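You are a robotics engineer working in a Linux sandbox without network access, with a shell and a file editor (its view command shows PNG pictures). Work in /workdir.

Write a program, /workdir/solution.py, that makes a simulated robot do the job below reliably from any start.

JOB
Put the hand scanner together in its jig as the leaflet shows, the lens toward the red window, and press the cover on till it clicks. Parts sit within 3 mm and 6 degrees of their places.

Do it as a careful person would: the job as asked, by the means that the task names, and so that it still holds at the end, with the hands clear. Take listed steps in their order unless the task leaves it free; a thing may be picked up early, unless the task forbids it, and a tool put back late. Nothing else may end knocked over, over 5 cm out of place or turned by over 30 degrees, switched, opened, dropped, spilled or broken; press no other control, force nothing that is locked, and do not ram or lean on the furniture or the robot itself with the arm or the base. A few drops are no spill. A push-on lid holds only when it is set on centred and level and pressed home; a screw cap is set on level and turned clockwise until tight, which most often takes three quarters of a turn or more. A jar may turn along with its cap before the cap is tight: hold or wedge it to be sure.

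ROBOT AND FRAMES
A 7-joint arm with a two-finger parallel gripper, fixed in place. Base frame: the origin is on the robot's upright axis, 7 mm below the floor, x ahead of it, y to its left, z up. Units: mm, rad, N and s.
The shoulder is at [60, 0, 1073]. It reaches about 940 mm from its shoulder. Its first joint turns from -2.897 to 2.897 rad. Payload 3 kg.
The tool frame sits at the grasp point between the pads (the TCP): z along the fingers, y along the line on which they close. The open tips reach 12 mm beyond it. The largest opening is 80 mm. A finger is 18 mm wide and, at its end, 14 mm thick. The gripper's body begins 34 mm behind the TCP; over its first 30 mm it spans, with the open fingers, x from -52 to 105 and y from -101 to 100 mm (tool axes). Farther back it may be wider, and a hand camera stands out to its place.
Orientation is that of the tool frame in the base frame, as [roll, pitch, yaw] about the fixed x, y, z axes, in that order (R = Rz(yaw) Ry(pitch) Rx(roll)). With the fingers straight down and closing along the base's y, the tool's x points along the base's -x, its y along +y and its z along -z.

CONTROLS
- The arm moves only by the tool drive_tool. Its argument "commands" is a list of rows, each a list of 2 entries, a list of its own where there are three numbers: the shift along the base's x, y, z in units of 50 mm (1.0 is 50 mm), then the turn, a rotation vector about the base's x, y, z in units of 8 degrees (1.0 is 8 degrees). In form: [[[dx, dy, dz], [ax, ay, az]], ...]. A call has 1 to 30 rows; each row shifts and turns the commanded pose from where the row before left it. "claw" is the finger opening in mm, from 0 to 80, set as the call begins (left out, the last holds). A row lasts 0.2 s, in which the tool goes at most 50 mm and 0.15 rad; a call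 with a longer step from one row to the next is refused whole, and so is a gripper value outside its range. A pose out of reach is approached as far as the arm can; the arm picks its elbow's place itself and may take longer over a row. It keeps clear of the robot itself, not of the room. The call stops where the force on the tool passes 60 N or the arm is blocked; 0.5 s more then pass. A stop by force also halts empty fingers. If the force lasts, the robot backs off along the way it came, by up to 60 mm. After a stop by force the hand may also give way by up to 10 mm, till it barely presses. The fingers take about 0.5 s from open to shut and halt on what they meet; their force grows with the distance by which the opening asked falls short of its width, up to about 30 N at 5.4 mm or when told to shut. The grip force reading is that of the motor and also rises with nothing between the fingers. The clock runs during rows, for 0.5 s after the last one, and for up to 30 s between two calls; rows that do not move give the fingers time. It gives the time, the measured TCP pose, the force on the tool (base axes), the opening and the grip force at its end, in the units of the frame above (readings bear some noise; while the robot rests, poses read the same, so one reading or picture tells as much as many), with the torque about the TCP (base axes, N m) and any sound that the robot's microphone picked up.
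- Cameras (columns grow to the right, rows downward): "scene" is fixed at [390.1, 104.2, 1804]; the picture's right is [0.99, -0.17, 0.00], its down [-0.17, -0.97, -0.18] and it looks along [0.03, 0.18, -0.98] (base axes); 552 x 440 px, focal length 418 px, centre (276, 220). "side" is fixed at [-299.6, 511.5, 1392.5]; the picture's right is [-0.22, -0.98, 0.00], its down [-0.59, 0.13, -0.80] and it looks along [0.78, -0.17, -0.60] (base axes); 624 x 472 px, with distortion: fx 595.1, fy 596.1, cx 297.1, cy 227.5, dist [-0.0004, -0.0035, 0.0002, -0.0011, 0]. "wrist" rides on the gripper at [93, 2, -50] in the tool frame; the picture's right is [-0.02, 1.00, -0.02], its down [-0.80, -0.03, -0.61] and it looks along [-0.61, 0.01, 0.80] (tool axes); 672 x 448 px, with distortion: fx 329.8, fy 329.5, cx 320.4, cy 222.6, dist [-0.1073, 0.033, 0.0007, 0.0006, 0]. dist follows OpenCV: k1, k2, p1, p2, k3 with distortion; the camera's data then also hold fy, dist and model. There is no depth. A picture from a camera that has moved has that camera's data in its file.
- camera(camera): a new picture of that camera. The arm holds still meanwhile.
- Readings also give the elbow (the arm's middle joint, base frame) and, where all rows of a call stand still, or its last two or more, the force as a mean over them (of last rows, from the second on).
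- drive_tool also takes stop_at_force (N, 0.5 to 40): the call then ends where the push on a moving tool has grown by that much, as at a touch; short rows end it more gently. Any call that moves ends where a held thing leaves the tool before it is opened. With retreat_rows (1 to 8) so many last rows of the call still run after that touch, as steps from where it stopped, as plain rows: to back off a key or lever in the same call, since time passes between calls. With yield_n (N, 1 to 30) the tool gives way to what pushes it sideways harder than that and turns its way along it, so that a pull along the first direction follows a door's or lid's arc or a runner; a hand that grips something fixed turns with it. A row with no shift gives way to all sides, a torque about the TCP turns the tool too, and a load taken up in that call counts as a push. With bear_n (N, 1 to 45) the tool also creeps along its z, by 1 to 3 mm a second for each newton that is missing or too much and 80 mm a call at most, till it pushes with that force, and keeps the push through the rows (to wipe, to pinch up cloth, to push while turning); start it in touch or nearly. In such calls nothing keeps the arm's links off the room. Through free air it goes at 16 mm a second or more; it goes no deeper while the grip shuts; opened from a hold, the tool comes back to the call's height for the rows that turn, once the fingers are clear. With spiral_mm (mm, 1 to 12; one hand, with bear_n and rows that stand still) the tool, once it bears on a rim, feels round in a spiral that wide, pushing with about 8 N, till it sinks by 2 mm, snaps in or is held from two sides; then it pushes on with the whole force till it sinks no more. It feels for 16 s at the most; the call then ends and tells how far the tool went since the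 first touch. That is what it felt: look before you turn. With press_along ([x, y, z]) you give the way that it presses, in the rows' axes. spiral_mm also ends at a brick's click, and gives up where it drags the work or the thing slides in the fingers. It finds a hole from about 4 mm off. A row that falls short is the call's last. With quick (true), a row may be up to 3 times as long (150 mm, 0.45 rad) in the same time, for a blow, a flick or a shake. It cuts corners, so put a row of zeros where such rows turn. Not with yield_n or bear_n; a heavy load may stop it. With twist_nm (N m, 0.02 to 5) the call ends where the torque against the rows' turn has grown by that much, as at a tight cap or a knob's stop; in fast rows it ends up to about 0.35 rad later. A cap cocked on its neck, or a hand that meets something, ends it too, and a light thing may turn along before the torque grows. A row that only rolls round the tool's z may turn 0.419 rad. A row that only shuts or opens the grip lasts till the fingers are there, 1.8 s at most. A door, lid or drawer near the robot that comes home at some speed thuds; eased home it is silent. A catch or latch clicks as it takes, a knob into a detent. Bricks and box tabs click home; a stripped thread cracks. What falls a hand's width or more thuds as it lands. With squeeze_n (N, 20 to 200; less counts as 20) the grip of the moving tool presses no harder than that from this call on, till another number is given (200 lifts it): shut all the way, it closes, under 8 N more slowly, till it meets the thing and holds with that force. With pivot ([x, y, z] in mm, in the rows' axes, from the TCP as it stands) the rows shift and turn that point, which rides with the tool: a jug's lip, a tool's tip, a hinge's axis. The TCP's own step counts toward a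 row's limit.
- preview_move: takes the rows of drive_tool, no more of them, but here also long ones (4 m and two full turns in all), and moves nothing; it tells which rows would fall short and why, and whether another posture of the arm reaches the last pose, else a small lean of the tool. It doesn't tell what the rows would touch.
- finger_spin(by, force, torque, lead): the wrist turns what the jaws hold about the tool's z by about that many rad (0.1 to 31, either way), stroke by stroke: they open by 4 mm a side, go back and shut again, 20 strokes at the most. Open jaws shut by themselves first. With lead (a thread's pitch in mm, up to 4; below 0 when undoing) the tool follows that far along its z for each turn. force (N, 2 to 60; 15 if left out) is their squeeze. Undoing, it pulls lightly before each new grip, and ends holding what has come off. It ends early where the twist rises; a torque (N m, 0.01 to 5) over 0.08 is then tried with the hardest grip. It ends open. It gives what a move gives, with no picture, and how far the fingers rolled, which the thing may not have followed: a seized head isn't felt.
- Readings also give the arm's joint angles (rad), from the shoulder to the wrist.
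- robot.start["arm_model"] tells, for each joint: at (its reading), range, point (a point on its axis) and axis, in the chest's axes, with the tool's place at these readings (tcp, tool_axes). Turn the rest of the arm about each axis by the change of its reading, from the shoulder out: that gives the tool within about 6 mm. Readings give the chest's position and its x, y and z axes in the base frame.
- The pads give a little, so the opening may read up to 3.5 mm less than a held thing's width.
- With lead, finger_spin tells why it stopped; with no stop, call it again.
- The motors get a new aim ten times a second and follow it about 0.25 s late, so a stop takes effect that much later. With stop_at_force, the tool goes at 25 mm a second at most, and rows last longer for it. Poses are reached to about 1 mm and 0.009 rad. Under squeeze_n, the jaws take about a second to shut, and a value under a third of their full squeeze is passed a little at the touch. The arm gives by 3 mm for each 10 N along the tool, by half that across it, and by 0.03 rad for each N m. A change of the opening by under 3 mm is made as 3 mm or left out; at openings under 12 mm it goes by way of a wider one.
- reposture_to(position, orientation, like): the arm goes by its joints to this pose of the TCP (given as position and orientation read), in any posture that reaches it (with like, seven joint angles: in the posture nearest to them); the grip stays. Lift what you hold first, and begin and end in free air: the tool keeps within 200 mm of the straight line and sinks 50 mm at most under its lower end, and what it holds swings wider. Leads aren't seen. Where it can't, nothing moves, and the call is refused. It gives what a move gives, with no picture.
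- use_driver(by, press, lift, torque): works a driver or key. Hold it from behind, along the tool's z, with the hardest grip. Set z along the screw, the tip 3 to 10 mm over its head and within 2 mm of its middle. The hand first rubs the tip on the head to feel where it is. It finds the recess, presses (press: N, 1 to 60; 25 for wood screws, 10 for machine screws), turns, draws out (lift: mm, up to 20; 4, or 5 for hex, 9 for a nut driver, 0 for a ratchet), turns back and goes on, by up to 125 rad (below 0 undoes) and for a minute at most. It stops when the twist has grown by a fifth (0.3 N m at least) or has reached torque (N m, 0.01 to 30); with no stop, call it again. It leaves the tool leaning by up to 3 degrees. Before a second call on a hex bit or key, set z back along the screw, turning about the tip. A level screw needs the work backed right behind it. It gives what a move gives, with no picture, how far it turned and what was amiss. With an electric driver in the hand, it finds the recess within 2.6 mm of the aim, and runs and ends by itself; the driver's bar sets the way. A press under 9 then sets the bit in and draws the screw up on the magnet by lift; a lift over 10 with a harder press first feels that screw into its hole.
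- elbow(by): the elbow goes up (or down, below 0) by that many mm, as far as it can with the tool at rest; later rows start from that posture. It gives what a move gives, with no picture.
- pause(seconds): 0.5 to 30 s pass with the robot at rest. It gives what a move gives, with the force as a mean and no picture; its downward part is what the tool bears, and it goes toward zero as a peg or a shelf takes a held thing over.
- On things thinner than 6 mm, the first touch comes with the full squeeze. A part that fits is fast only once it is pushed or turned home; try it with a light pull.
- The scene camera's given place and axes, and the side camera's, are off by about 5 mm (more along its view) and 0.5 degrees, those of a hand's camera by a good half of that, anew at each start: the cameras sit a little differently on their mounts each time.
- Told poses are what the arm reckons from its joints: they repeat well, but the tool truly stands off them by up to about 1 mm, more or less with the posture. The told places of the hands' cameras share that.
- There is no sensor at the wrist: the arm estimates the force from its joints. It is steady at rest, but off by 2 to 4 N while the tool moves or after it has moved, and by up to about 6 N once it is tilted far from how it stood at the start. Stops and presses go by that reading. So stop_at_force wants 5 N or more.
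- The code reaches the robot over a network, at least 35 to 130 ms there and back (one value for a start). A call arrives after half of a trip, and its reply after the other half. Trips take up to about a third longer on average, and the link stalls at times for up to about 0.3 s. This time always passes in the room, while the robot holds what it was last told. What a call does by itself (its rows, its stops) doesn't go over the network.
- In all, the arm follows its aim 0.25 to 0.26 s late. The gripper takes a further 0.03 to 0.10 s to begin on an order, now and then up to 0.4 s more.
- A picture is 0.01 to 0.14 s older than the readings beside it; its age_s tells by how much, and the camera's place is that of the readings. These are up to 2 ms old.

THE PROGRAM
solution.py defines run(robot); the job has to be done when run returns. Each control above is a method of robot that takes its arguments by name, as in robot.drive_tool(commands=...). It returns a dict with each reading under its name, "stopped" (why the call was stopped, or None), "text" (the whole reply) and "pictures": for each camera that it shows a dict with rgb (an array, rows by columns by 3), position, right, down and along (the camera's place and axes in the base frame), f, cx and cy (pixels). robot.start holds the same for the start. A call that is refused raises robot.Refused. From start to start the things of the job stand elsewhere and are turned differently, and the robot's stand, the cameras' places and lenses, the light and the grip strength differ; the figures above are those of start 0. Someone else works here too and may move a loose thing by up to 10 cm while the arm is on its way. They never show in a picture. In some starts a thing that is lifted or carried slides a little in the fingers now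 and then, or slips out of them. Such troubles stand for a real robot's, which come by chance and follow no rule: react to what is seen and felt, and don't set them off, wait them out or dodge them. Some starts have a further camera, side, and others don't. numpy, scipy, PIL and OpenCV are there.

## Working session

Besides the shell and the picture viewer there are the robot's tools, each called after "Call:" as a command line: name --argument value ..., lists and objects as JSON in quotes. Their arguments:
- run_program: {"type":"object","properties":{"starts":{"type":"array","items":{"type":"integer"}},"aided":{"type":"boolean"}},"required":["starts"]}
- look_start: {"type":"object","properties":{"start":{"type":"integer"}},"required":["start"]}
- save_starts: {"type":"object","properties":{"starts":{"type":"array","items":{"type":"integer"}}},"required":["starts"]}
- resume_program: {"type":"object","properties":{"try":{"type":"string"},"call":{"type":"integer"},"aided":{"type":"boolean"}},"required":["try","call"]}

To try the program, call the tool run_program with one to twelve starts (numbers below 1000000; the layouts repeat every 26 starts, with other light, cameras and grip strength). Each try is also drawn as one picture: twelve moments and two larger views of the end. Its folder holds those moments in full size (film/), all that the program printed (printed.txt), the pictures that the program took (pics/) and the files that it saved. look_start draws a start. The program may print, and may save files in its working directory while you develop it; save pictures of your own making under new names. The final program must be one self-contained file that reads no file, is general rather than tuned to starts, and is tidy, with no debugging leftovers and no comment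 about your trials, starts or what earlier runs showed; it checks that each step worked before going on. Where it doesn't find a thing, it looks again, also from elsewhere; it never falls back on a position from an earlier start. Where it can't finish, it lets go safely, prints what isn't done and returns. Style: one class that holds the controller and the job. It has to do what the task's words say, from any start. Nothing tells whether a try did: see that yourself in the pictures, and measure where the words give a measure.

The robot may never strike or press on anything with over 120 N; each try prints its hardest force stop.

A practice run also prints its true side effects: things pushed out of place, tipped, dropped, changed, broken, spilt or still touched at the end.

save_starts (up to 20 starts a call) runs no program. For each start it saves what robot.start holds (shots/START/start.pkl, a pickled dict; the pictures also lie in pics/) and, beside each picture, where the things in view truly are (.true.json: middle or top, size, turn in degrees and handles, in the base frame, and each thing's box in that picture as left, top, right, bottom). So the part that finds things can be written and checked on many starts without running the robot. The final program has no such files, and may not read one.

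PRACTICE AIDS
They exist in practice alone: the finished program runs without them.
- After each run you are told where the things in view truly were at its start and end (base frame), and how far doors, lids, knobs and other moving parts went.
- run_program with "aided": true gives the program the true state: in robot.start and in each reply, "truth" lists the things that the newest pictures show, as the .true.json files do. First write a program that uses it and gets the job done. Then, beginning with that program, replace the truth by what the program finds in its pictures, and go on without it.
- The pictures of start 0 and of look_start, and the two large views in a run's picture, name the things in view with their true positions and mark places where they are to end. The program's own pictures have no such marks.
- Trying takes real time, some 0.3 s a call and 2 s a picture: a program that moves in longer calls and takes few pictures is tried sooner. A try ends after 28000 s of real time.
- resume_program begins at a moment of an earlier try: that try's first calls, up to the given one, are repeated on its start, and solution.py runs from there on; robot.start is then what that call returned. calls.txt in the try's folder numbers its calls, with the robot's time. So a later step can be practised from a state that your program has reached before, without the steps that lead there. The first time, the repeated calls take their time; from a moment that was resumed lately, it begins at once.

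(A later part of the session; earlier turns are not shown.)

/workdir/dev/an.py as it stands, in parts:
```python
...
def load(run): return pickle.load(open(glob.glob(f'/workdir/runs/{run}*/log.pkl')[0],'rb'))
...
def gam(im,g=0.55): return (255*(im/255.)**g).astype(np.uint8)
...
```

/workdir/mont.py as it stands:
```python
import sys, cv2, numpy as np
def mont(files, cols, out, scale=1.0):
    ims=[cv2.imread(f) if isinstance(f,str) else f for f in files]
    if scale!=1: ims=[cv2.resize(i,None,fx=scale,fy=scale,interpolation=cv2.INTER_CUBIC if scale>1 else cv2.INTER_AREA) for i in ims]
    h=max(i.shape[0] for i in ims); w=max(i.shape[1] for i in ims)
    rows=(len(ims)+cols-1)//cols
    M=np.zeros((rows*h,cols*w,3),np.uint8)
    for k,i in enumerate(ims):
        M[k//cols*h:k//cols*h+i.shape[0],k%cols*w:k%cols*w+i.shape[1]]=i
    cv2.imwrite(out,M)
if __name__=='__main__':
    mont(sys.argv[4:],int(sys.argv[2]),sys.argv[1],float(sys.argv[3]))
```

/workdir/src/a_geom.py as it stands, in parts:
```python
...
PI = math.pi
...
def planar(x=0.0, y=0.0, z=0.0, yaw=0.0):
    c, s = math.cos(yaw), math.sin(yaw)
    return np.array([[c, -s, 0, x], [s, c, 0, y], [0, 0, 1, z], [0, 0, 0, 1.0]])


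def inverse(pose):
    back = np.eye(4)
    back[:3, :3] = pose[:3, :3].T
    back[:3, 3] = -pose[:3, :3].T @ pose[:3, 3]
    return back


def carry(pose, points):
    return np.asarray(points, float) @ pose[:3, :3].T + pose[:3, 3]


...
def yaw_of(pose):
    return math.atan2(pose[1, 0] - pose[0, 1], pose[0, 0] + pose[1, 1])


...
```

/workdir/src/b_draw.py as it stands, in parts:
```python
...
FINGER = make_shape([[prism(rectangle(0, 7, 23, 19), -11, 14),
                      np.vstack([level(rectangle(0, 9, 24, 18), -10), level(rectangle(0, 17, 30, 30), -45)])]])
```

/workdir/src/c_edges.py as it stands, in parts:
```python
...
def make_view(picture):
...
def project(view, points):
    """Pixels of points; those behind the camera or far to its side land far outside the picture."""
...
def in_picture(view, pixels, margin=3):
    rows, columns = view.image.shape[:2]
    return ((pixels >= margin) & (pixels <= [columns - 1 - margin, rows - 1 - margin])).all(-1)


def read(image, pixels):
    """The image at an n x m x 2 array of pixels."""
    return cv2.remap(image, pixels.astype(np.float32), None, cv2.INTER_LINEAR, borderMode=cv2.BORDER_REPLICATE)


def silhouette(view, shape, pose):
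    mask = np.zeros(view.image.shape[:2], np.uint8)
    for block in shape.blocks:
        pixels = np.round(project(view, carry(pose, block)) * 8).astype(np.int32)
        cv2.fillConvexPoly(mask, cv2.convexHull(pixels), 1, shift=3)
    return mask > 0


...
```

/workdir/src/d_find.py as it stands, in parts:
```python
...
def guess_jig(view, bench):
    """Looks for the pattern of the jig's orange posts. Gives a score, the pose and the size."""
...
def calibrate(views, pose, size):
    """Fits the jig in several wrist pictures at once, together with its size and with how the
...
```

Call:
run_program --starts '[0,1,2,3,4,5,6,7,8,9,10,11]' --aided true

```text
start 0: the program ran to its end; ended at 57 s after 50 calls; force stops 0; side effects: none; picture: runs/008_start0/film.png
truly, at the start (base frame, mm): lower scanner shell middle [388.0, 549.0, 761.0], turned 58.0 degrees; silver scan module middle [321.0, 704.0, 764.0], turned 120.0 degrees; blue battery pack middle [209.0, 621.0, 764.0], turned 11.0 degrees; red scanner window middle [694.0, 178.0, 769.0], turned 50.0 degrees; green circuit board middle [750.0, 72.0, 755.0], turned 87.0 degrees; teal scanner trigger middle [633.0, 170.0, 759.0], turned 177.0 degrees; scanner cover middle [627.0, 303.0, 758.0], turned -38.0 degrees; scanner leaflet middle [617.0, 581.0, 893.0], turned -43.0 degrees
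truly, at the end (base frame, mm): lower scanner shell middle [388.0, 549.0, 761.0], turned 58.0 degrees; silver scan module middle [321.0, 704.0, 764.0], turned 120.0 degrees; blue battery pack middle [209.0, 621.0, 764.0], turned 11.0 degrees; red scanner window middle [694.0, 178.0, 769.0], turned 50.0 degrees; green circuit board middle [750.0, 72.0, 755.0], turned 87.0 degrees; teal scanner trigger middle [633.0, 170.0, 759.0], turned 177.0 degrees; scanner cover middle [627.0, 303.0, 758.0], turned -38.0 degrees; shoelace pack middle [874.0, 21.0, 770.0], turned -11.0 degrees; button tin middle [710.0, -75.0, 756.0], turned -18.0 degrees; brown order box inner wall middle [857.0, -108.0, 749.0], turned to -0.0 degrees (shut 90.0, open 0.0); brown order box left front ear middle [985.0, -60.0, 749.0], turned to -0.0 degrees (shut 90.0, open 0.0); brown order box wall top middle [878.0, -128.0, 749.0], turned to -0.0 degrees (shut 90.0, open 0.0); brown order box front wall middle [900.0, -149.0, 749.0], turned to -0.0 degrees (shut 90.0, open 0.0); brown order box left side middle [1060.0, -130.0, 749.0], turned to 0.0 degrees (shut 90.0, open 0.0); brown order box right front ear middle [817.0, -239.0, 749.0], turned to -0.0 degrees (shut 90.0, open 0.0); brown order box middle [975.0, -220.0, 749.0], turned -133.0 degrees
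truly, parts that move: light switch rocker turns from -7 (shut) to 7 (open) degrees: 7 at the start, 7 to 7 on the way, 7 at the end; brown order box inner wall turns from 90 (shut) to 0 (open) degrees: -0 at the start, -0 to -0 on the way, -0 at the end; brown order box wall top turns from 90 (shut) to 0 (open) degrees: -0 at the start, -0 to -0 on the way, -0 at the end; brown order box left front ear turns from 90 (shut) to 0 (open) degrees: -0 at the start, -0 to -0 on the way, -0 at the end; brown order box front wall turns from 90 (shut) to 0 (open) degrees: -0 at the start, -0 to -0 on the way, -0 at the end; brown order box right front ear turns from 90 (shut) to 0 (open) degrees: -0 at the start, -0 to -0 on the way, -0 at the end; brown order box left side turns from 90 (shut) to 0 (open) degrees: 0 at the start, 0 to 0 on the way, 0 at the end
off 3.1 0.002 []

start 1: the program ran to its end; ended at 59 s after 50 calls; force stops 0; side effects: none; picture: runs/008_start1/film.png
truly, at the start (base frame, mm): lower scanner shell middle [501.0, 381.0, 750.0], turned -47.0 degrees; silver scan module middle [49.0, 628.0, 753.0], turned 83.0 degrees; blue battery pack middle [261.0, 788.0, 753.0], turned -75.0 degrees; red scanner window middle [543.0, 252.0, 758.0], turned 64.0 degrees; green circuit board middle [660.0, 462.0, 742.0], turned -97.0 degrees; teal scanner trigger middle [704.0, 271.0, 747.0], turned 54.0 degrees; scanner cover middle [185.0, 618.0, 746.0], turned -136.0 degrees; shoelace pack middle [650.0, 136.0, 743.0], turned 24.0 degrees; button tin middle [553.0, -64.0, 743.0], turned -89.0 degrees; brown order box inner wall middle [711.0, -28.0, 735.0], turned to -0.0 degrees (shut 90.0, open 0.0)
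truly, at the end (base frame, mm): lower scanner shell middle [501.0, 381.0, 750.0], turned -47.0 degrees; silver scan module middle [49.0, 628.0, 753.0], turned 83.0 degrees; blue battery pack middle [261.0, 788.0, 753.0], turned -75.0 degrees; red scanner window middle [543.0, 252.0, 758.0], turned 64.0 degrees; green circuit board middle [660.0, 462.0, 742.0], turned -97.0 degrees; teal scanner trigger middle [704.0, 271.0, 747.0], turned 54.0 degrees; scanner cover middle [185.0, 618.0, 746.0], turned -136.0 degrees; shoelace pack middle [650.0, 136.0, 743.0], turned 24.0 degrees; brown order box inner wall middle [711.0, -28.0, 735.0], turned to -0.0 degrees (shut 90.0, open 0.0); brown order box left front ear middle [838.0, 26.0, 735.0], turned to -0.0 degrees (shut 90.0, open 0.0); brown order box wall top middle [734.0, -47.0, 735.0], turned to -0.0 degrees (shut 90.0, open 0.0); button tin middle [553.0, -64.0, 743.0], turned -89.0 degrees; brown order box front wall middle [756.0, -67.0, 735.0], turned to -0.0 degrees (shut 90.0, open 0.0); brown order box left side middle [915.0, -42.0, 735.0], turned to 0.0 degrees (shut 90.0, open 0.0); light switch rocker middle [709.0, 517.0, 1186.0], turned to 7.0 degrees (shut -7.0, open 7.0); brown order box middle [834.0, -135.0, 735.0], turned -131.0 degrees
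truly, parts that move: brown order box inner wall turns from 90 (shut) to 0 (open) degrees: -0 at the start, -0 to -0 on the way, -0 at the end; light switch rocker turns from -7 (shut) to 7 (open) degrees: 7 at the start, 7 to 7 on the way, 7 at the end; brown order box wall top turns from 90 (shut) to 0 (open) degrees: -0 at the start, -0 to -0 on the way, -0 at the end; brown order box left front ear turns from 90 (shut) to 0 (open) degrees: -0 at the start, -0 to -0 on the way, -0 at the end; brown order box front wall turns from 90 (shut) to 0 (open) degrees: -0 at the start, -0 to -0 on the way, -0 at the end; brown order box left side turns from 90 (shut) to 0 (open) degrees: 0 at the start, 0 to 0 on the way, 0 at the end

start 2: the program ran to its end; ended at 59 s after 50 calls; force stops 0; side effects: none; picture: runs/008_start2/film.png
truly, at the start (base frame, mm): lower scanner shell middle [406.0, 509.0, 752.0], turned 35.0 degrees; silver scan module middle [297.0, 622.0, 755.0], turned -92.0 degrees; blue battery pack middle [375.0, 725.0, 755.0], turned 33.0 degrees; red scanner window middle [589.0, 65.0, 760.0], turned 24.0 degrees; green circuit board middle [670.0, 68.0, 745.0], turned 70.0 degrees; teal scanner trigger middle [761.0, 93.0, 749.0], turned 174.0 degrees; scanner cover middle [582.0, 191.0, 749.0], turned 97.0 degrees; scanner leaflet middle [644.0, 455.0, 887.0], turned -58.0 degrees
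truly, at the end (base frame, mm): lower scanner shell middle [406.0, 509.0, 752.0], turned 35.0 degrees; silver scan module middle [297.0, 622.0, 755.0], turned -92.0 degrees; blue battery pack middle [375.0, 725.0, 755.0], turned 33.0 degrees; red scanner window middle [589.0, 65.0, 760.0], turned 24.0 degrees; green circuit board middle [670.0, 68.0, 745.0], turned 70.0 degrees; teal scanner trigger middle [761.0, 93.0, 749.0], turned 174.0 degrees; scanner cover middle [582.0, 191.0, 749.0], turned 97.0 degrees; shoelace pack middle [644.0, -171.0, 759.0], turned -2.0 degrees; button tin middle [500.0, -217.0, 747.0], turned -111.0 degrees; light switch rocker middle [827.0, 275.0, 1190.0], turned to 7.0 degrees (shut -7.0, open 7.0); scanner leaflet middle [644.0, 455.0, 887.0], turned -58.0 degrees
truly, parts that move: light switch rocker turns from -7 (shut) to 7 (open) degrees: 7 at the start, 7 to 7 on the way, 7 at the end; brown order box inner wall turns from 90 (shut) to 0 (open) degrees: -0 at the start, -0 to -0 on the way, -0 at the end; brown order box wall top turns from 90 (shut) to 0 (open) degrees: -0 at the start, -0 to -0 on the way, -0 at the end

start 3: the program ran to its end; ended at 56 s after 50 calls; force stops 0; side effects: none; picture: runs/008_start3/film.png
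truly, at the start (base frame, mm): lower scanner shell middle [654.0, 342.0, 755.0], turned 100.0 degrees; silver scan module middle [769.0, 206.0, 758.0], turned 46.0 degrees; blue battery pack middle [438.0, 768.0, 758.0], turned -63.0 degrees; red scanner window middle [661.0, 211.0, 763.0], turned 50.0 degrees; green circuit board middle [762.0, 140.0, 748.0], turned 148.0 degrees; teal scanner trigger middle [266.0, 676.0, 752.0], turned 131.0 degrees; scanner cover middle [348.0, 575.0, 752.0], turned -109.0 degrees; button tin middle [654.0, -108.0, 750.0], turned 9.0 degrees
truly, at the end (base frame, mm): lower scanner shell middle [654.0, 342.0, 755.0], turned 100.0 degrees; silver scan module middle [769.0, 206.0, 758.0], turned 46.0 degrees; blue battery pack middle [438.0, 768.0, 758.0], turned -63.0 degrees; red scanner window middle [661.0, 211.0, 763.0], turned 50.0 degrees; green circuit board middle [762.0, 140.0, 748.0], turned 148.0 degrees; teal scanner trigger middle [266.0, 676.0, 752.0], turned 131.0 degrees; scanner cover middle [348.0, 575.0, 752.0], turned -109.0 degrees; shoelace pack middle [816.0, -10.0, 749.0], turned 41.0 degrees; brown order box inner wall middle [817.0, -87.0, 741.0], turned to -0.0 degrees (shut 90.0, open 0.0); brown order box left front ear middle [948.0, -45.0, 741.0], turned to -0.0 degrees (shut 90.0, open 0.0); brown order box wall top middle [838.0, -108.0, 741.0], turned to -0.0 degrees (shut 90.0, open 0.0); button tin middle [654.0, -108.0, 750.0], turned 9.0 degrees; brown order box front wall middle [859.0, -129.0, 741.0], turned to -0.0 degrees (shut 90.0, open 0.0); brown order box left side middle [1019.0, -118.0, 741.0], turned to 0.0 degrees (shut 90.0, open 0.0); light switch rocker middle [861.0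, 456.0, 1193.0], turned to 7.0 degrees (shut -7.0, open 7.0); brown order box right front ear middle [771.0, -215.0, 741.0], turned to -0.0 degrees (shut 90.0, open 0.0)
truly, parts that move: light switch rocker turns from -7 (shut) to 7 (open) degrees: 7 at the start, 7 to 7 on the way, 7 at the end; brown order box inner wall turns from 90 (shut) to 0 (open) degrees: -0 at the start, -0 to -0 on the way, -0 at the end; brown order box wall top turns from 90 (shut) to 0 (open) degrees: -0 at the start, -0 to -0 on the way, -0 at the end; brown order box left front ear turns from 90 (shut) to 0 (open) degrees: -0 at the start, -0 to -0 on the way, -0 at the end; brown order box front wall turns from 90 (shut) to 0 (open) degrees: -0 at the start, -0 to -0 on the way, -0 at the end; brown order box right front ear turns from 90 (shut) to 0 (open) degrees: -0 at the start, -0 to -0 on the way, -0 at the end; brown order box left side turns from 90 (shut) to 0 (open) degrees: 0 at the start, 0 to 0 on the way, 0 at the end

start 4: the program ran to its end; ended at 60 s after 50 calls; force stops 0; side effects: none; picture: runs/008_start4/film.png
truly, at the start (base frame, mm): lower scanner shell middle [367.0, 605.0, 761.0], turned 44.0 degrees; silver scan module middle [384.0, 784.0, 764.0], turned -169.0 degrees; blue battery pack middle [780.0, 298.0, 764.0], turned 1.0 degrees; red scanner window middle [586.0, 174.0, 769.0], turned 50.0 degrees; green circuit board middle [694.0, 231.0, 755.0], turned -92.0 degrees; teal scanner trigger middle [302.0, 756.0, 759.0], turned 97.0 degrees; scanner cover middle [530.0, 289.0, 758.0], turned -64.0 degrees; button tin middle [579.0, -99.0, 757.0], turned 1.0 degrees; shoelace pack middle [698.0, 7.0, 757.0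], turned -3.0 degrees; brown order box inner wall middle [690.0, -139.0, 749.0], turned to -0.0 degrees (shut 90.0, open 0.0)
truly, at the end (base frame, mm): lower scanner shell middle [367.0, 605.0, 761.0], turned 44.0 degrees; silver scan module middle [384.0, 784.0, 764.0], turned -169.0 degrees; blue battery pack middle [780.0, 298.0, 764.0], turned 1.0 degrees; red scanner window middle [586.0, 174.0, 769.0], turned 50.0 degrees; green circuit board middle [694.0, 231.0, 755.0], turned -92.0 degrees; teal scanner trigger middle [302.0, 756.0, 759.0], turned 97.0 degrees; scanner cover middle [530.0, 289.0, 758.0], turned -64.0 degrees; shoelace pack middle [698.0, 7.0, 757.0], turned -3.0 degrees; button tin middle [579.0, -99.0, 757.0], turned 1.0 degrees; brown order box inner wall middle [690.0, -139.0, 749.0], turned to -0.0 degrees (shut 90.0, open 0.0); scanner leaflet middle [610.0, 541.0, 897.0], turned -52.0 degrees; light switch rocker middle [800.0, 395.0, 1200.0], turned to 7.0 degrees (shut -7.0, open 7.0); brown order box front wall middle [726.0, -186.0, 749.0], turned to -0.0 degrees (shut 90.0, open 0.0)
truly, parts that move: brown order box inner wall turns from 90 (shut) to 0 (open) degrees: -0 at the start, -0 to -0 on the way, -0 at the end; light switch rocker turns from -7 (shut) to 7 (open) degrees: 7 at the start, 7 to 7 on the way, 7 at the end; brown order box wall top turns from 90 (shut) to 0 (open) degrees: -0 at the start, -0 to -0 on the way, -0 at the end; brown order box left front ear turns from 90 (shut) to 0 (open) degrees: -0 at the start, -0 to -0 on the way, -0 at the end; brown order box front wall turns from 90 (shut) to 0 (open) degrees: -0 at the start, -0 to -0 on the way, -0 at the end; brown order box right front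 ear turns from 90 (shut) to 0 (open) degrees: -0 at the start, -0 to -0 on the way, -0 at the end

start 5: the program ran to its end; ended at 59 s after 50 calls; force stops 0; side effects: none; picture: runs/008_start5/film.png
truly, at the start (base frame, mm): lower scanner shell middle [154.0, 627.0, 761.0], turned -39.0 degrees; silver scan module middle [655.0, 399.0, 764.0], turned -1.0 degrees; blue battery pack middle [108.0, 788.0, 765.0], turned -92.0 degrees; red scanner window middle [496.0, 293.0, 769.0], turned 56.0 degrees; green circuit board middle [638.0, 335.0, 754.0], turned 150.0 degrees; teal scanner trigger middle [37.0, 716.0, 758.0], turned 136.0 degrees; scanner cover middle [424.0, 396.0, 758.0], turned -179.0 degrees; scanner leaflet middle [421.0, 669.0, 884.0], turned -37.0 degrees; light switch rocker middle [657.0, 566.0, 1198.0], turned to 7.0 degrees (shut -7.0, open 7.0)
truly, at the end (base frame, mm): lower scanner shell middle [154.0, 627.0, 761.0], turned -39.0 degrees; silver scan module middle [655.0, 399.0, 764.0], turned -1.0 degrees; blue battery pack middle [108.0, 788.0, 765.0], turned -92.0 degrees; red scanner window middle [496.0, 293.0, 769.0], turned 56.0 degrees; green circuit board middle [638.0, 335.0, 754.0], turned 150.0 degrees; teal scanner trigger middle [37.0, 716.0, 758.0], turned 136.0 degrees; scanner cover middle [424.0, 396.0, 758.0], turned -179.0 degrees; shoelace pack middle [644.0, 154.0, 768.0], turned 100.0 degrees; button tin middle [558.0, 39.0, 755.0], turned -48.0 degrees; brown order box inner wall middle [699.0, 23.0, 747.0], turned to -0.0 degrees (shut 90.0, open 0.0); brown order box wall top middle [722.0, 5.0, 747.0], turned to -0.0 degrees (shut 90.0, open 0.0); brown order box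 front wall middle [746.0, -13.0, 747.0], turned to -0.0 degrees (shut 90.0, open 0.0); light switch rocker middle [657.0, 566.0, 1198.0], turned to 7.0 degrees (shut -7.0, open 7.0); scanner leaflet middle [421.0, 669.0, 884.0], turned -37.0 degrees; brown order box right front ear middle [673.0, -112.0, 747.0], turned to -0.0 degrees (shut 90.0, open 0.0)
truly, parts that move: light switch rocker turns from -7 (shut) to 7 (open) degrees: 7 at the start, 7 to 7 on the way, 7 at the end; brown order box inner wall turns from 90 (shut) to 0 (open) degrees: -0 at the start, -0 to -0 on the way, -0 at the end; brown order box wall top turns from 90 (shut) to 0 (open) degrees: -0 at the start, -0 to -0 on the way, -0 at the end; brown order box front wall turns from 90 (shut) to 0 (open) degrees: -0 at the start, -0 to -0 on the way, -0 at the end; brown order box right front ear turns from 90 (shut) to 0 (open) degrees: -0 at the start, -0 to -0 on the way, -0 at the end

start 6: the program ran to its end; ended at 58 s after 50 calls; force stops 0; side effects: none; picture: runs/008_start6/film.png
truly, at the start (base frame, mm): lower scanner shell middle [283.0, 566.0, 755.0], turned 15.0 degrees; silver scan module middle [62.0, 700.0, 758.0], turned -129.0 degrees; blue battery pack middle [170.0, 650.0, 758.0], turned 96.0 degrees; red scanner window middle [650.0, 298.0, 763.0], turned 66.0 degrees; green circuit board middle [636.0, 256.0, 748.0], turned 170.0 degrees; teal scanner trigger middle [786.0, 497.0, 753.0], turned -90.0 degrees; scanner cover middle [541.0, 411.0, 752.0], turned -29.0 degrees; red end stop middle [-198.0, 530.0, 781.0], turned 57.0 degrees; steel roller middle [-153.0, 614.0, 766.0], turned -122.0 degrees; blue brake roller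 middle [-117.0, 671.0, 766.0], turned -122.0 degrees; steel roller middle [-82.0, 727.0, 766.0], turned 58.0 degrees
truly, at the end (base frame, mm): lower scanner shell middle [283.0, 566.0, 755.0], turned 15.0 degrees; silver scan module middle [62.0, 700.0, 758.0], turned -129.0 degrees; blue battery pack middle [170.0, 650.0, 758.0], turned 96.0 degrees; red scanner window middle [650.0, 298.0, 763.0], turned 66.0 degrees; green circuit board middle [636.0, 256.0, 748.0], turned 170.0 degrees; teal scanner trigger middle [786.0, 497.0, 753.0], turned -90.0 degrees; scanner cover middle [541.0, 411.0, 752.0], turned -29.0 degrees; scanner leaflet middle [575.0, 642.0, 878.0], turned -31.0 degrees; shoelace pack middle [803.0, 117.0, 762.0], turned 56.0 degrees; button tin middle [653.0, 2.0, 750.0], turned 143.0 degrees; light switch rocker middle [762.0, 585.0, 1193.0], turned to 7.0 degrees (shut -7.0, open 7.0); brown order box inner wall middle [850.0, 47.0, 742.0], turned to -0.0 degrees (shut 90.0, open 0.0); brown order box wall top middle [874.0, 31.0, 742.0], turned to -0.0 degrees (shut 90.0, open 0.0); brown order box left front ear middle [966.0, 119.0, 742.0], turned to -0.0 degrees (shut 90.0, open 0.0)
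truly, parts that move: light switch rocker turns from -7 (shut) to 7 (open) degrees: 7 at the start, 7 to 7 on the way, 7 at the end; brown order box inner wall turns from 90 (shut) to 0 (open) degrees: -0 at the start, -0 to -0 on the way, -0 at the end; brown order box left front ear turns from 90 (shut) to 0 (open) degrees: -0 at the start, -0 to -0 on the way, -0 at the end; brown order box wall top turns from 90 (shut) to 0 (open) degrees: -0 at the start, -0 to -0 on the way, -0 at the end; brown order box front wall turns from 90 (shut) to 0 (open) degrees: -0 at the start, -0 to -0 on the way, -0 at the end; brown order box right front ear turns from 90 (shut) to 0 (open) degrees: -0 at the start, -0 to -0 on the way, -0 at the end
off 3.0 0.008 []

start 7: the program ran to its end; ended at 64 s after 50 calls; force stops 0; side effects: none; picture: runs/008_start7/film.png
truly, at the start (base frame, mm): lower scanner shell middle [300.0, 422.0, 760.0], turned -64.0 degrees; silver scan module middle [373.0, 233.0, 770.0], turned 71.0 degrees; blue battery pack middle [232.0, 583.0, 763.0], turned 108.0 degrees; red scanner window middle [516.0, 28.0, 767.0], turned 35.0 degrees; green circuit board middle [699.0, 185.0, 752.0], turned -143.0 degrees; teal scanner trigger middle [304.0, 621.0, 757.0], turned -169.0 degrees; scanner cover middle [487.0, 195.0, 756.0], turned -46.0 degrees; scanner leaflet middle [543.0, 432.0, 885.0], turned -54.0 degrees; light switch rocker middle [743.0, 243.0, 1197.0], turned to 7.0 degrees (shut -7.0, open 7.0)
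truly, at the end (base frame, mm): lower scanner shell middle [300.0, 422.0, 760.0], turned -64.0 degrees; silver scan module middle [373.0, 233.0, 770.0], turned 71.0 degrees; blue battery pack middle [232.0, 583.0, 763.0], turned 108.0 degrees; red scanner window middle [516.0, 28.0, 767.0], turned 35.0 degrees; green circuit board middle [699.0, 185.0, 752.0], turned -143.0 degrees; teal scanner trigger middle [304.0, 621.0, 757.0], turned -169.0 degrees; scanner cover middle [487.0, 195.0, 756.0], turned -46.0 degrees; shoelace pack middle [662.0, -148.0, 754.0], turned 71.0 degrees; button tin middle [500.0, -240.0, 754.0], turned -64.0 degrees; scanner leaflet middle [543.0, 432.0, 885.0], turned -54.0 degrees; brown order box inner wall middle [627.0, -289.0, 746.0], turned to -0.0 degrees (shut 90.0, open 0.0); light switch rocker middle [743.0, 243.0, 1197.0], turned to 7.0 degrees (shut -7.0, open 7.0); brown order box wall top middle [644.0, -313.0, 746.0], turned to -0.0 degrees (shut 90.0, open 0.0); brown order box left front ear middle [761.0, -265.0, 746.0], turned to -0.0 degrees (shut 90.0, open 0.0); brown order box front wall middle [662.0, -337.0, 746.0], turned to -0.0 degrees (shut 90.0, open 0.0)
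truly, parts that move: light switch rocker turns from -7 (shut) to 7 (open) degrees: 7 at the start, 7 to 7 on the way, 7 at the end; brown order box inner wall turns from 90 (shut) to 0 (open) degrees: -0 at the start, -0 to -0 on the way, -0 at the end; brown order box wall top turns from 90 (shut) to 0 (open) degrees: -0 at the start, -0 to -0 on the way, -0 at the end; brown order box left front ear turns from 90 (shut) to 0 (open) degrees: -0 at the start, -0 to -0 on the way, -0 at the end; brown order box front wall turns from 90 (shut) to 0 (open) degrees: -0 at the start, -0 to -0 on the way, -0 at the end

start 8: the program ran to its end; ended at 64 s after 50 calls; force stops 0; side effects: none; picture: runs/008_start8/film.png
truly, at the start (base frame, mm): lower scanner shell middle [376.0, 536.0, 760.0], turned -27.0 degrees; silver scan module middle [382.0, 790.0, 762.0], turned -25.0 degrees; blue battery pack middle [249.0, 665.0, 763.0], turned -30.0 degrees; red scanner window middle [639.0, 181.0, 767.0], turned 30.0 degrees; green circuit board middle [772.0, 155.0, 753.0], turned 32.0 degrees; teal scanner trigger middle [792.0, 265.0, 757.0], turned 134.0 degrees; scanner cover middle [566.0, 313.0, 757.0], turned -40.0 degrees; button tin middle [601.0, -146.0, 755.0], turned -31.0 degrees
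truly, at the end (base frame, mm): lower scanner shell middle [376.0, 536.0, 760.0], turned -27.0 degrees; silver scan module middle [382.0, 790.0, 762.0], turned -25.0 degrees; blue battery pack middle [249.0, 665.0, 763.0], turned -30.0 degrees; red scanner window middle [639.0, 181.0, 767.0], turned 30.0 degrees; green circuit board middle [772.0, 155.0, 753.0], turned 32.0 degrees; teal scanner trigger middle [792.0, 265.0, 757.0], turned 134.0 degrees; scanner cover middle [566.0, 313.0, 757.0], turned -40.0 degrees; shoelace pack middle [711.0, -21.0, 755.0], turned -9.0 degrees; brown order box inner wall middle [772.0, -117.0, 747.0], turned to -0.0 degrees (shut 90.0, open 0.0); brown order box left front ear middle [904.0, -78.0, 747.0], turned to -0.0 degrees (shut 90.0, open 0.0); brown order box wall top middle [792.0, -139.0, 747.0], turned to -0.0 degrees (shut 90.0, open 0.0); brown order box front wall middle [812.0, -161.0, 747.0], turned to -0.0 degrees (shut 90.0, open 0.0); button tin middle [601.0, -146.0, 755.0], turned -31.0 degrees; brown order box left side middle [973.0, -154.0, 747.0], turned to 0.0 degrees (shut 90.0, open 0.0); light switch rocker middle [831.0, 425.0, 1198.0], turned to 7.0 degrees (shut -7.0, open 7.0); brown order box right front ear middle [722.0, -244.0, 747.0], turned to -0.0 degrees (shut 90.0, open 0.0)
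truly, parts that move: light switch rocker turns from -7 (shut) to 7 (open) degrees: 7 at the start, 7 to 7 on the way, 7 at the end; brown order box inner wall turns from 90 (shut) to 0 (open) degrees: -0 at the start, -0 to -0 on the way, -0 at the end; brown order box left front ear turns from 90 (shut) to 0 (open) degrees: -0 at the start, -0 to -0 on the way, -0 at the end; brown order box wall top turns from 90 (shut) to 0 (open) degrees: -0 at the start, -0 to -0 on the way, -0 at the end; brown order box front wall turns from 90 (shut) to 0 (open) degrees: -0 at the start, -0 to -0 on the way, -0 at the end; brown order box right front ear turns from 90 (shut) to 0 (open) degrees: -0 at the start, -0 to -0 on the way, -0 at the end; brown order box left side turns from 90 (shut) to 0 (open) degrees: 0 at the start, 0 to 0 on the way, 0 at the end

start 9: the program ran to its end; ended at 59 s after 50 calls; force stops 0; side effects: none; picture: runs/008_start9/film.png
truly, at the start (base frame, mm): lower scanner shell middle [709.0, 478.0, 751.0], turned 112.0 degrees; silver scan module middle [463.0, 397.0, 754.0], turned 42.0 degrees; blue battery pack middle [151.0, 793.0, 754.0], turned 58.0 degrees; red scanner window middle [560.0, 318.0, 759.0], turned 36.0 degrees; green circuit board middle [357.0, 583.0, 752.0], turned -76.0 degrees; teal scanner trigger middle [4.0, 722.0, 748.0], turned 4.0 degrees; scanner cover middle [182.0, 635.0, 748.0], turned 46.0 degrees; button tin middle [559.0, 23.0, 745.0], turned -63.0 degrees; shoelace pack middle [674.0, 104.0, 745.0], turned 43.0 degrees
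truly, at the end (base frame, mm): lower scanner shell middle [709.0, 478.0, 751.0], turned 112.0 degrees; silver scan module middle [463.0, 397.0, 754.0], turned 42.0 degrees; blue battery pack middle [151.0, 793.0, 754.0], turned 58.0 degrees; red scanner window middle [560.0, 318.0, 759.0], turned 36.0 degrees; green circuit board middle [357.0, 583.0, 752.0], turned -76.0 degrees; teal scanner trigger middle [4.0, 722.0, 748.0], turned 4.0 degrees; scanner cover middle [182.0, 635.0, 748.0], turned 46.0 degrees; shoelace pack middle [674.0, 104.0, 745.0], turned 43.0 degrees; button tin middle [559.0, 23.0, 745.0], turned -63.0 degrees; brown order box inner wall middle [743.0, 63.0, 737.0], turned to -0.0 degrees (shut 90.0, open 0.0); scanner leaflet middle [440.0, 706.0, 879.0], turned -35.0 degrees; light switch rocker middle [690.0, 606.0, 1189.0], turned to 7.0 degrees (shut -7.0, open 7.0); brown order box left front ear middle [864.0, 128.0, 737.0], turned to -0.0 degrees (shut 90.0, open 0.0); brown order box wall top middle [767.0, 46.0, 737.0], turned to -0.0 degrees (shut 90.0, open 0.0); brown order box front wall middle [791.0, 28.0, 737.0], turned to -0.0 degrees (shut 90.0, open 0.0)
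truly, parts that move: light switch rocker turns from -7 (shut) to 7 (open) degrees: 7 at the start, 7 to 7 on the way, 7 at the end; brown order box inner wall turns from 90 (shut) to 0 (open) degrees: -0 at the start, -0 to -0 on the way, -0 at the end; brown order box wall top turns from 90 (shut) to 0 (open) degrees: -0 at the start, -0 to -0 on the way, -0 at the end; brown order box left front ear turns from 90 (shut) to 0 (open) degrees: -0 at the start, -0 to -0 on the way, -0 at the end; brown order box front wall turns from 90 (shut) to 0 (open) degrees: -0 at the start, -0 to -0 on the way, -0 at the end; brown order box right front ear turns from 90 (shut) to 0 (open) degrees: -0 at the start, -0 to -0 on the way, -0 at the end

start 10: the program ran to its end; ended at 59 s after 50 calls; force stops 0; side effects: none; picture: runs/008_start10/film.png
truly, at the start (base frame, mm): lower scanner shell middle [338.0, 529.0, 758.0], turned 164.0 degrees; silver scan module middle [787.0, 170.0, 761.0], turned 172.0 degrees; blue battery pack middle [230.0, 638.0, 762.0], turned 32.0 degrees; red scanner window middle [659.0, 185.0, 767.0], turned 48.0 degrees; green circuit board middle [715.0, 74.0, 751.0], turned 137.0 degrees; teal scanner trigger middle [241.0, 724.0, 755.0], turned -33.0 degrees; scanner cover middle [603.0, 283.0, 755.0], turned 130.0 degrees; scanner leaflet middle [627.0, 550.0, 892.0], turned -44.0 degrees
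truly, at the end (base frame, mm): lower scanner shell middle [338.0, 529.0, 758.0], turned 164.0 degrees; silver scan module middle [787.0, 170.0, 761.0], turned 172.0 degrees; blue battery pack middle [230.0, 638.0, 762.0], turned 32.0 degrees; red scanner window middle [659.0, 185.0, 767.0], turned 48.0 degrees; green circuit board middle [715.0, 74.0, 751.0], turned 137.0 degrees; teal scanner trigger middle [241.0, 724.0, 755.0], turned -33.0 degrees; scanner cover middle [603.0, 283.0, 755.0], turned 130.0 degrees; shoelace pack middle [795.0, -41.0, 752.0], turned 17.0 degrees; brown order box inner wall middle [836.0, -111.0, 744.0], turned to -0.0 degrees (shut 90.0, open 0.0); brown order box left front ear middle [963.0, -60.0, 744.0], turned to -0.0 degrees (shut 90.0, open 0.0); brown order box wall top middle [858.0, -130.0, 744.0], turned to -0.0 degrees (shut 90.0, open 0.0); brown order box front wall middle [880.0, -151.0, 744.0], turned to -0.0 degrees (shut 90.0, open 0.0); button tin middle [664.0, -163.0, 752.0], turned -73.0 degrees; light switch rocker middle [843.0, 434.0, 1195.0], turned to 7.0 degrees (shut -7.0, open 7.0); brown order box left side middle [1040.0, -129.0, 744.0], turned to 0.0 degrees (shut 90.0, open 0.0); brown order box right front ear middle [798.0, -242.0, 744.0], turned to -0.0 degrees (shut 90.0, open 0.0)
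truly, parts that move: light switch rocker turns from -7 (shut) to 7 (open) degrees: 7 at the start, 7 to 7 on the way, 7 at the end; brown order box inner wall turns from 90 (shut) to 0 (open) degrees: -0 at the start, -0 to -0 on the way, -0 at the end; brown order box wall top turns from 90 (shut) to 0 (open) degrees: -0 at the start, -0 to -0 on the way, -0 at the end; brown order box left front ear turns from 90 (shut) to 0 (open) degrees: -0 at the start, -0 to -0 on the way, -0 at the end; brown order box front wall turns from 90 (shut) to 0 (open) degrees: -0 at the start, -0 to -0 on the way, -0 at the end; brown order box left side turns from 90 (shut) to 0 (open) degrees: 0 at the start, 0 to 0 on the way, 0 at the end; brown order box right front ear turns from 90 (shut) to 0 (open) degrees: -0 at the start, -0 to -0 on the way, -0 at the end
off 3.3 0.004 []

start 11: the program ran to its end; ended at 61 s after 50 calls; force stops 0; side effects: none; picture: runs/008_start11/film.png
truly, at the start (base frame, mm): lower scanner shell middle [572.0, 201.0, 753.0], turned -53.0 degrees; silver scan module middle [749.0, 227.0, 756.0], turned -70.0 degrees; blue battery pack middle [357.0, 657.0, 756.0], turned -30.0 degrees; red scanner window middle [642.0, 109.0, 761.0], turned 45.0 degrees; green circuit board middle [783.0, 291.0, 745.0], turned 89.0 degrees; teal scanner trigger middle [221.0, 664.0, 750.0], turned -175.0 degrees; scanner cover middle [313.0, 495.0, 750.0], turned 57.0 degrees; scanner leaflet middle [575.0, 498.0, 887.0], turned -41.0 degrees
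truly, at the end (base frame, mm): lower scanner shell middle [572.0, 201.0, 753.0], turned -53.0 degrees; silver scan module middle [749.0, 227.0, 756.0], turned -70.0 degrees; blue battery pack middle [357.0, 657.0, 756.0], turned -30.0 degrees; red scanner window middle [642.0, 109.0, 761.0], turned 45.0 degrees; green circuit board middle [783.0, 291.0, 745.0], turned 89.0 degrees; teal scanner trigger middle [221.0, 664.0, 750.0], turned -175.0 degrees; scanner cover middle [313.0, 495.0, 750.0], turned 57.0 degrees; shoelace pack middle [777.0, 0.0, 759.0], turned -5.0 degrees; button tin middle [630.0, -183.0, 747.0], turned -68.0 degrees; brown order box inner wall middle [805.0, -167.0, 739.0], turned to -0.0 degrees (shut 90.0, open 0.0); scanner leaflet middle [575.0, 498.0, 887.0], turned -41.0 degrees; brown order box wall top middle [827.0, -186.0, 739.0], turned to -0.0 degrees (shut 90.0, open 0.0); brown order box left front ear middle [931.0, -114.0, 739.0], turned to -0.0 degrees (shut 90.0, open 0.0); light switch rocker middle [803.0, 378.0, 1190.0], turned to 7.0 degrees (shut -7.0, open 7.0); brown order box front wall middle [849.0, -206.0, 739.0], turned to -0.0 degrees (shut 90.0, open 0.0)
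truly, parts that move: light switch rocker turns from -7 (shut) to 7 (open) degrees: 7 at the start, 7 to 7 on the way, 7 at the end; brown order box inner wall turns from 90 (shut) to 0 (open) degrees: -0 at the start, -0 to -0 on the way, -0 at the end; brown order box wall top turns from 90 (shut) to 0 (open) degrees: -0 at the start, -0 to -0 on the way, -0 at the end; brown order box left front ear turns from 90 (shut) to 0 (open) degrees: -0 at the start, -0 to -0 on the way, -0 at the end; brown order box front wall turns from 90 (shut) to 0 (open) degrees: -0 at the start, -0 to -0 on the way, -0 at the end
```

```bash
cd /workdir/dev
cat > t2.py <<'E'
import pickle,json,time,sys
from an import load,mont,gam
exec(''.join(open('/workdir/src/'+f).read() for f in ('a_geom.py','b_draw.py','c_edges.py','d_find.py')))
def mk(d):
    v=make_view(d); T=np.eye(4); T[:3,:3]=d['R']; T[:3,3]=d['p']
    v.screens=[(FINGER,T@planar(yaw=a)@planar(y=d['grip']/2)) for a in (0,PI)]; v.tool=T; v.tag=d['tag']; return v
if __name__=='__main__':
  out={}; ims=[]
  for s in range(12):
    L=pickle.load(open(f'/workdir/runs/008_start{s}/log.pkl','rb')); V=[mk(d) for d in L]; tr=L[-1]['truth']
    sc,T,k=guess_jig(V[2],740)
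    T,k,M,m=calibrate(V[2:9],T,k); out[s]=(T,k,M)
    lf=carry(inverse(T),tr['leaflet']['centre']); ly=tr['leaflet']['yaw']-math.degrees(yaw_of(T))
    sw=carry(inverse(T),tr['light switch rocker']['centre']) if 'light switch rocker' in tr else np.zeros(3)
    print(s,f'{sc:.1f} m={m:.2f} k={k:.3f}/{tr["shell"]["size"][1]/185:.3f} z={T[2,3]:.1f}/{tr["shell"]["foot_top_z"][0]}',M[:3,3].round(1),'leaf',lf[0].round(),(lf[1]-tr['leaflet']['size'][1]/2).round(),round(ly,1),'gap',(lf[1]-tr['leaflet']['size'][1]/2-108.4*k).round(),tr['leaflet']['size'][0],'sw',sw.round())
    xs,ys=np.arange(-620,620,2.),np.arange(400,-220,-2.); G=carry(T,np.stack([*np.meshgrid(xs,ys),np.zeros((len(ys),len(xs)))],-1)); acc=0;W=1e-9
    for v in V[:3]:
        v.pose=v.told@M; px=project(v,G); fm=sum(silhouette(v,a,b) for a,b in v.screens).astype(np.float32)
        w=in_picture(v,px)*(read(fm,px)<.01)*(300/np.linalg.norm(G-v.pose[:3,3],axis=-1))**16; acc=acc+read(v.image,px)*w[...,None]; W=W+w[...,None]
    ims.append(gam((acc/W)[:,:,::-1],.7))
  pickle.dump(out,open('cal008.pkl','wb')); mont(ims,3,'../v/a.png')
E
time python3 t2.py
```

```text
0 7.9 m=0.00 k=0.858/0.865 z=747.2/747.0 [3.3 3.1 2. ] leaf -39.0 104.0 0.8 gap 11.0 423.0 sw [246. 246. 453.]
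1 7.9 m=0.00 k=1.004/1.000 z=733.8/733.0 [1.8 2.4 2.5] leaf -16.0 124.0 0.5 gap 16.0 403.0 sw [248. 245. 452.]
2 7.9 m=0.00 k=0.922/0.924 z=737.1/737.0 [0.3 2.4 1.8] leaf -1.0 113.0 -0.3 gap 13.0 434.0 sw [249. 242. 453.]
3 7.9 m=0.00 k=0.914/0.930 z=741.0/740.0 [ 1.2  1.8 -5.3] leaf 15.0 109.0 -1.0 gap 10.0 441.0 sw [250. 241. 452.]
4 8.0 m=0.00 k=0.861/0.870 z=747.8/747.0 [-0.6  1.7 -0.1] leaf 18.0 108.0 0.9 gap 15.0 433.0 sw [249. 242. 452.]
5 7.9 m=0.00 k=0.943/0.957 z=748.2/746.0 [2.9 3.  2.5] leaf -3.0 113.0 0.8 gap 11.0 400.0 sw [247. 241. 450.]
6 8.0 m=0.00 k=0.891/0.897 z=741.5/741.0 [0.8 1.  7.9] leaf 61.0 126.0 1.2 gap 29.0 399.0 sw [249. 242. 451.]
7 8.0 m=0.00 k=0.908/0.914 z=744.8/745.0 [-2.1  0.3 -0.9] leaf -22.0 127.0 -0.1 gap 29.0 405.0 sw [249. 243. 452.]
8 8.0 m=0.00 k=0.868/0.881 z=747.7/745.0 [0.3 3.1 6.4] leaf -13.0 109.0 -1.0 gap 15.0 438.0 sw [243. 241. 450.]
9 7.9 m=0.00 k=0.925/0.930 z=734.2/736.0 [-1.9  1.5  0.5] leaf -8.0 111.0 -0.9 gap 11.0 416.0 sw [255. 236. 455.]
10 8.0 m=0.00 k=0.988/0.989 z=742.1/742.0 [-3.5  0.3 -2.1] leaf 10.0 114.0 -1.9 gap 6.0 433.0 sw [248. 242. 453.]
11 8.0 m=0.00 k=0.958/0.968 z=738.1/737.0 [-1.3  2.  -3.2] leaf 1.0 113.0 -0.4 gap 9.0 433.0 sw [252. 240. 452.]
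real	0m7.998s
user	0m8.097s
sys	0m0.144s
```

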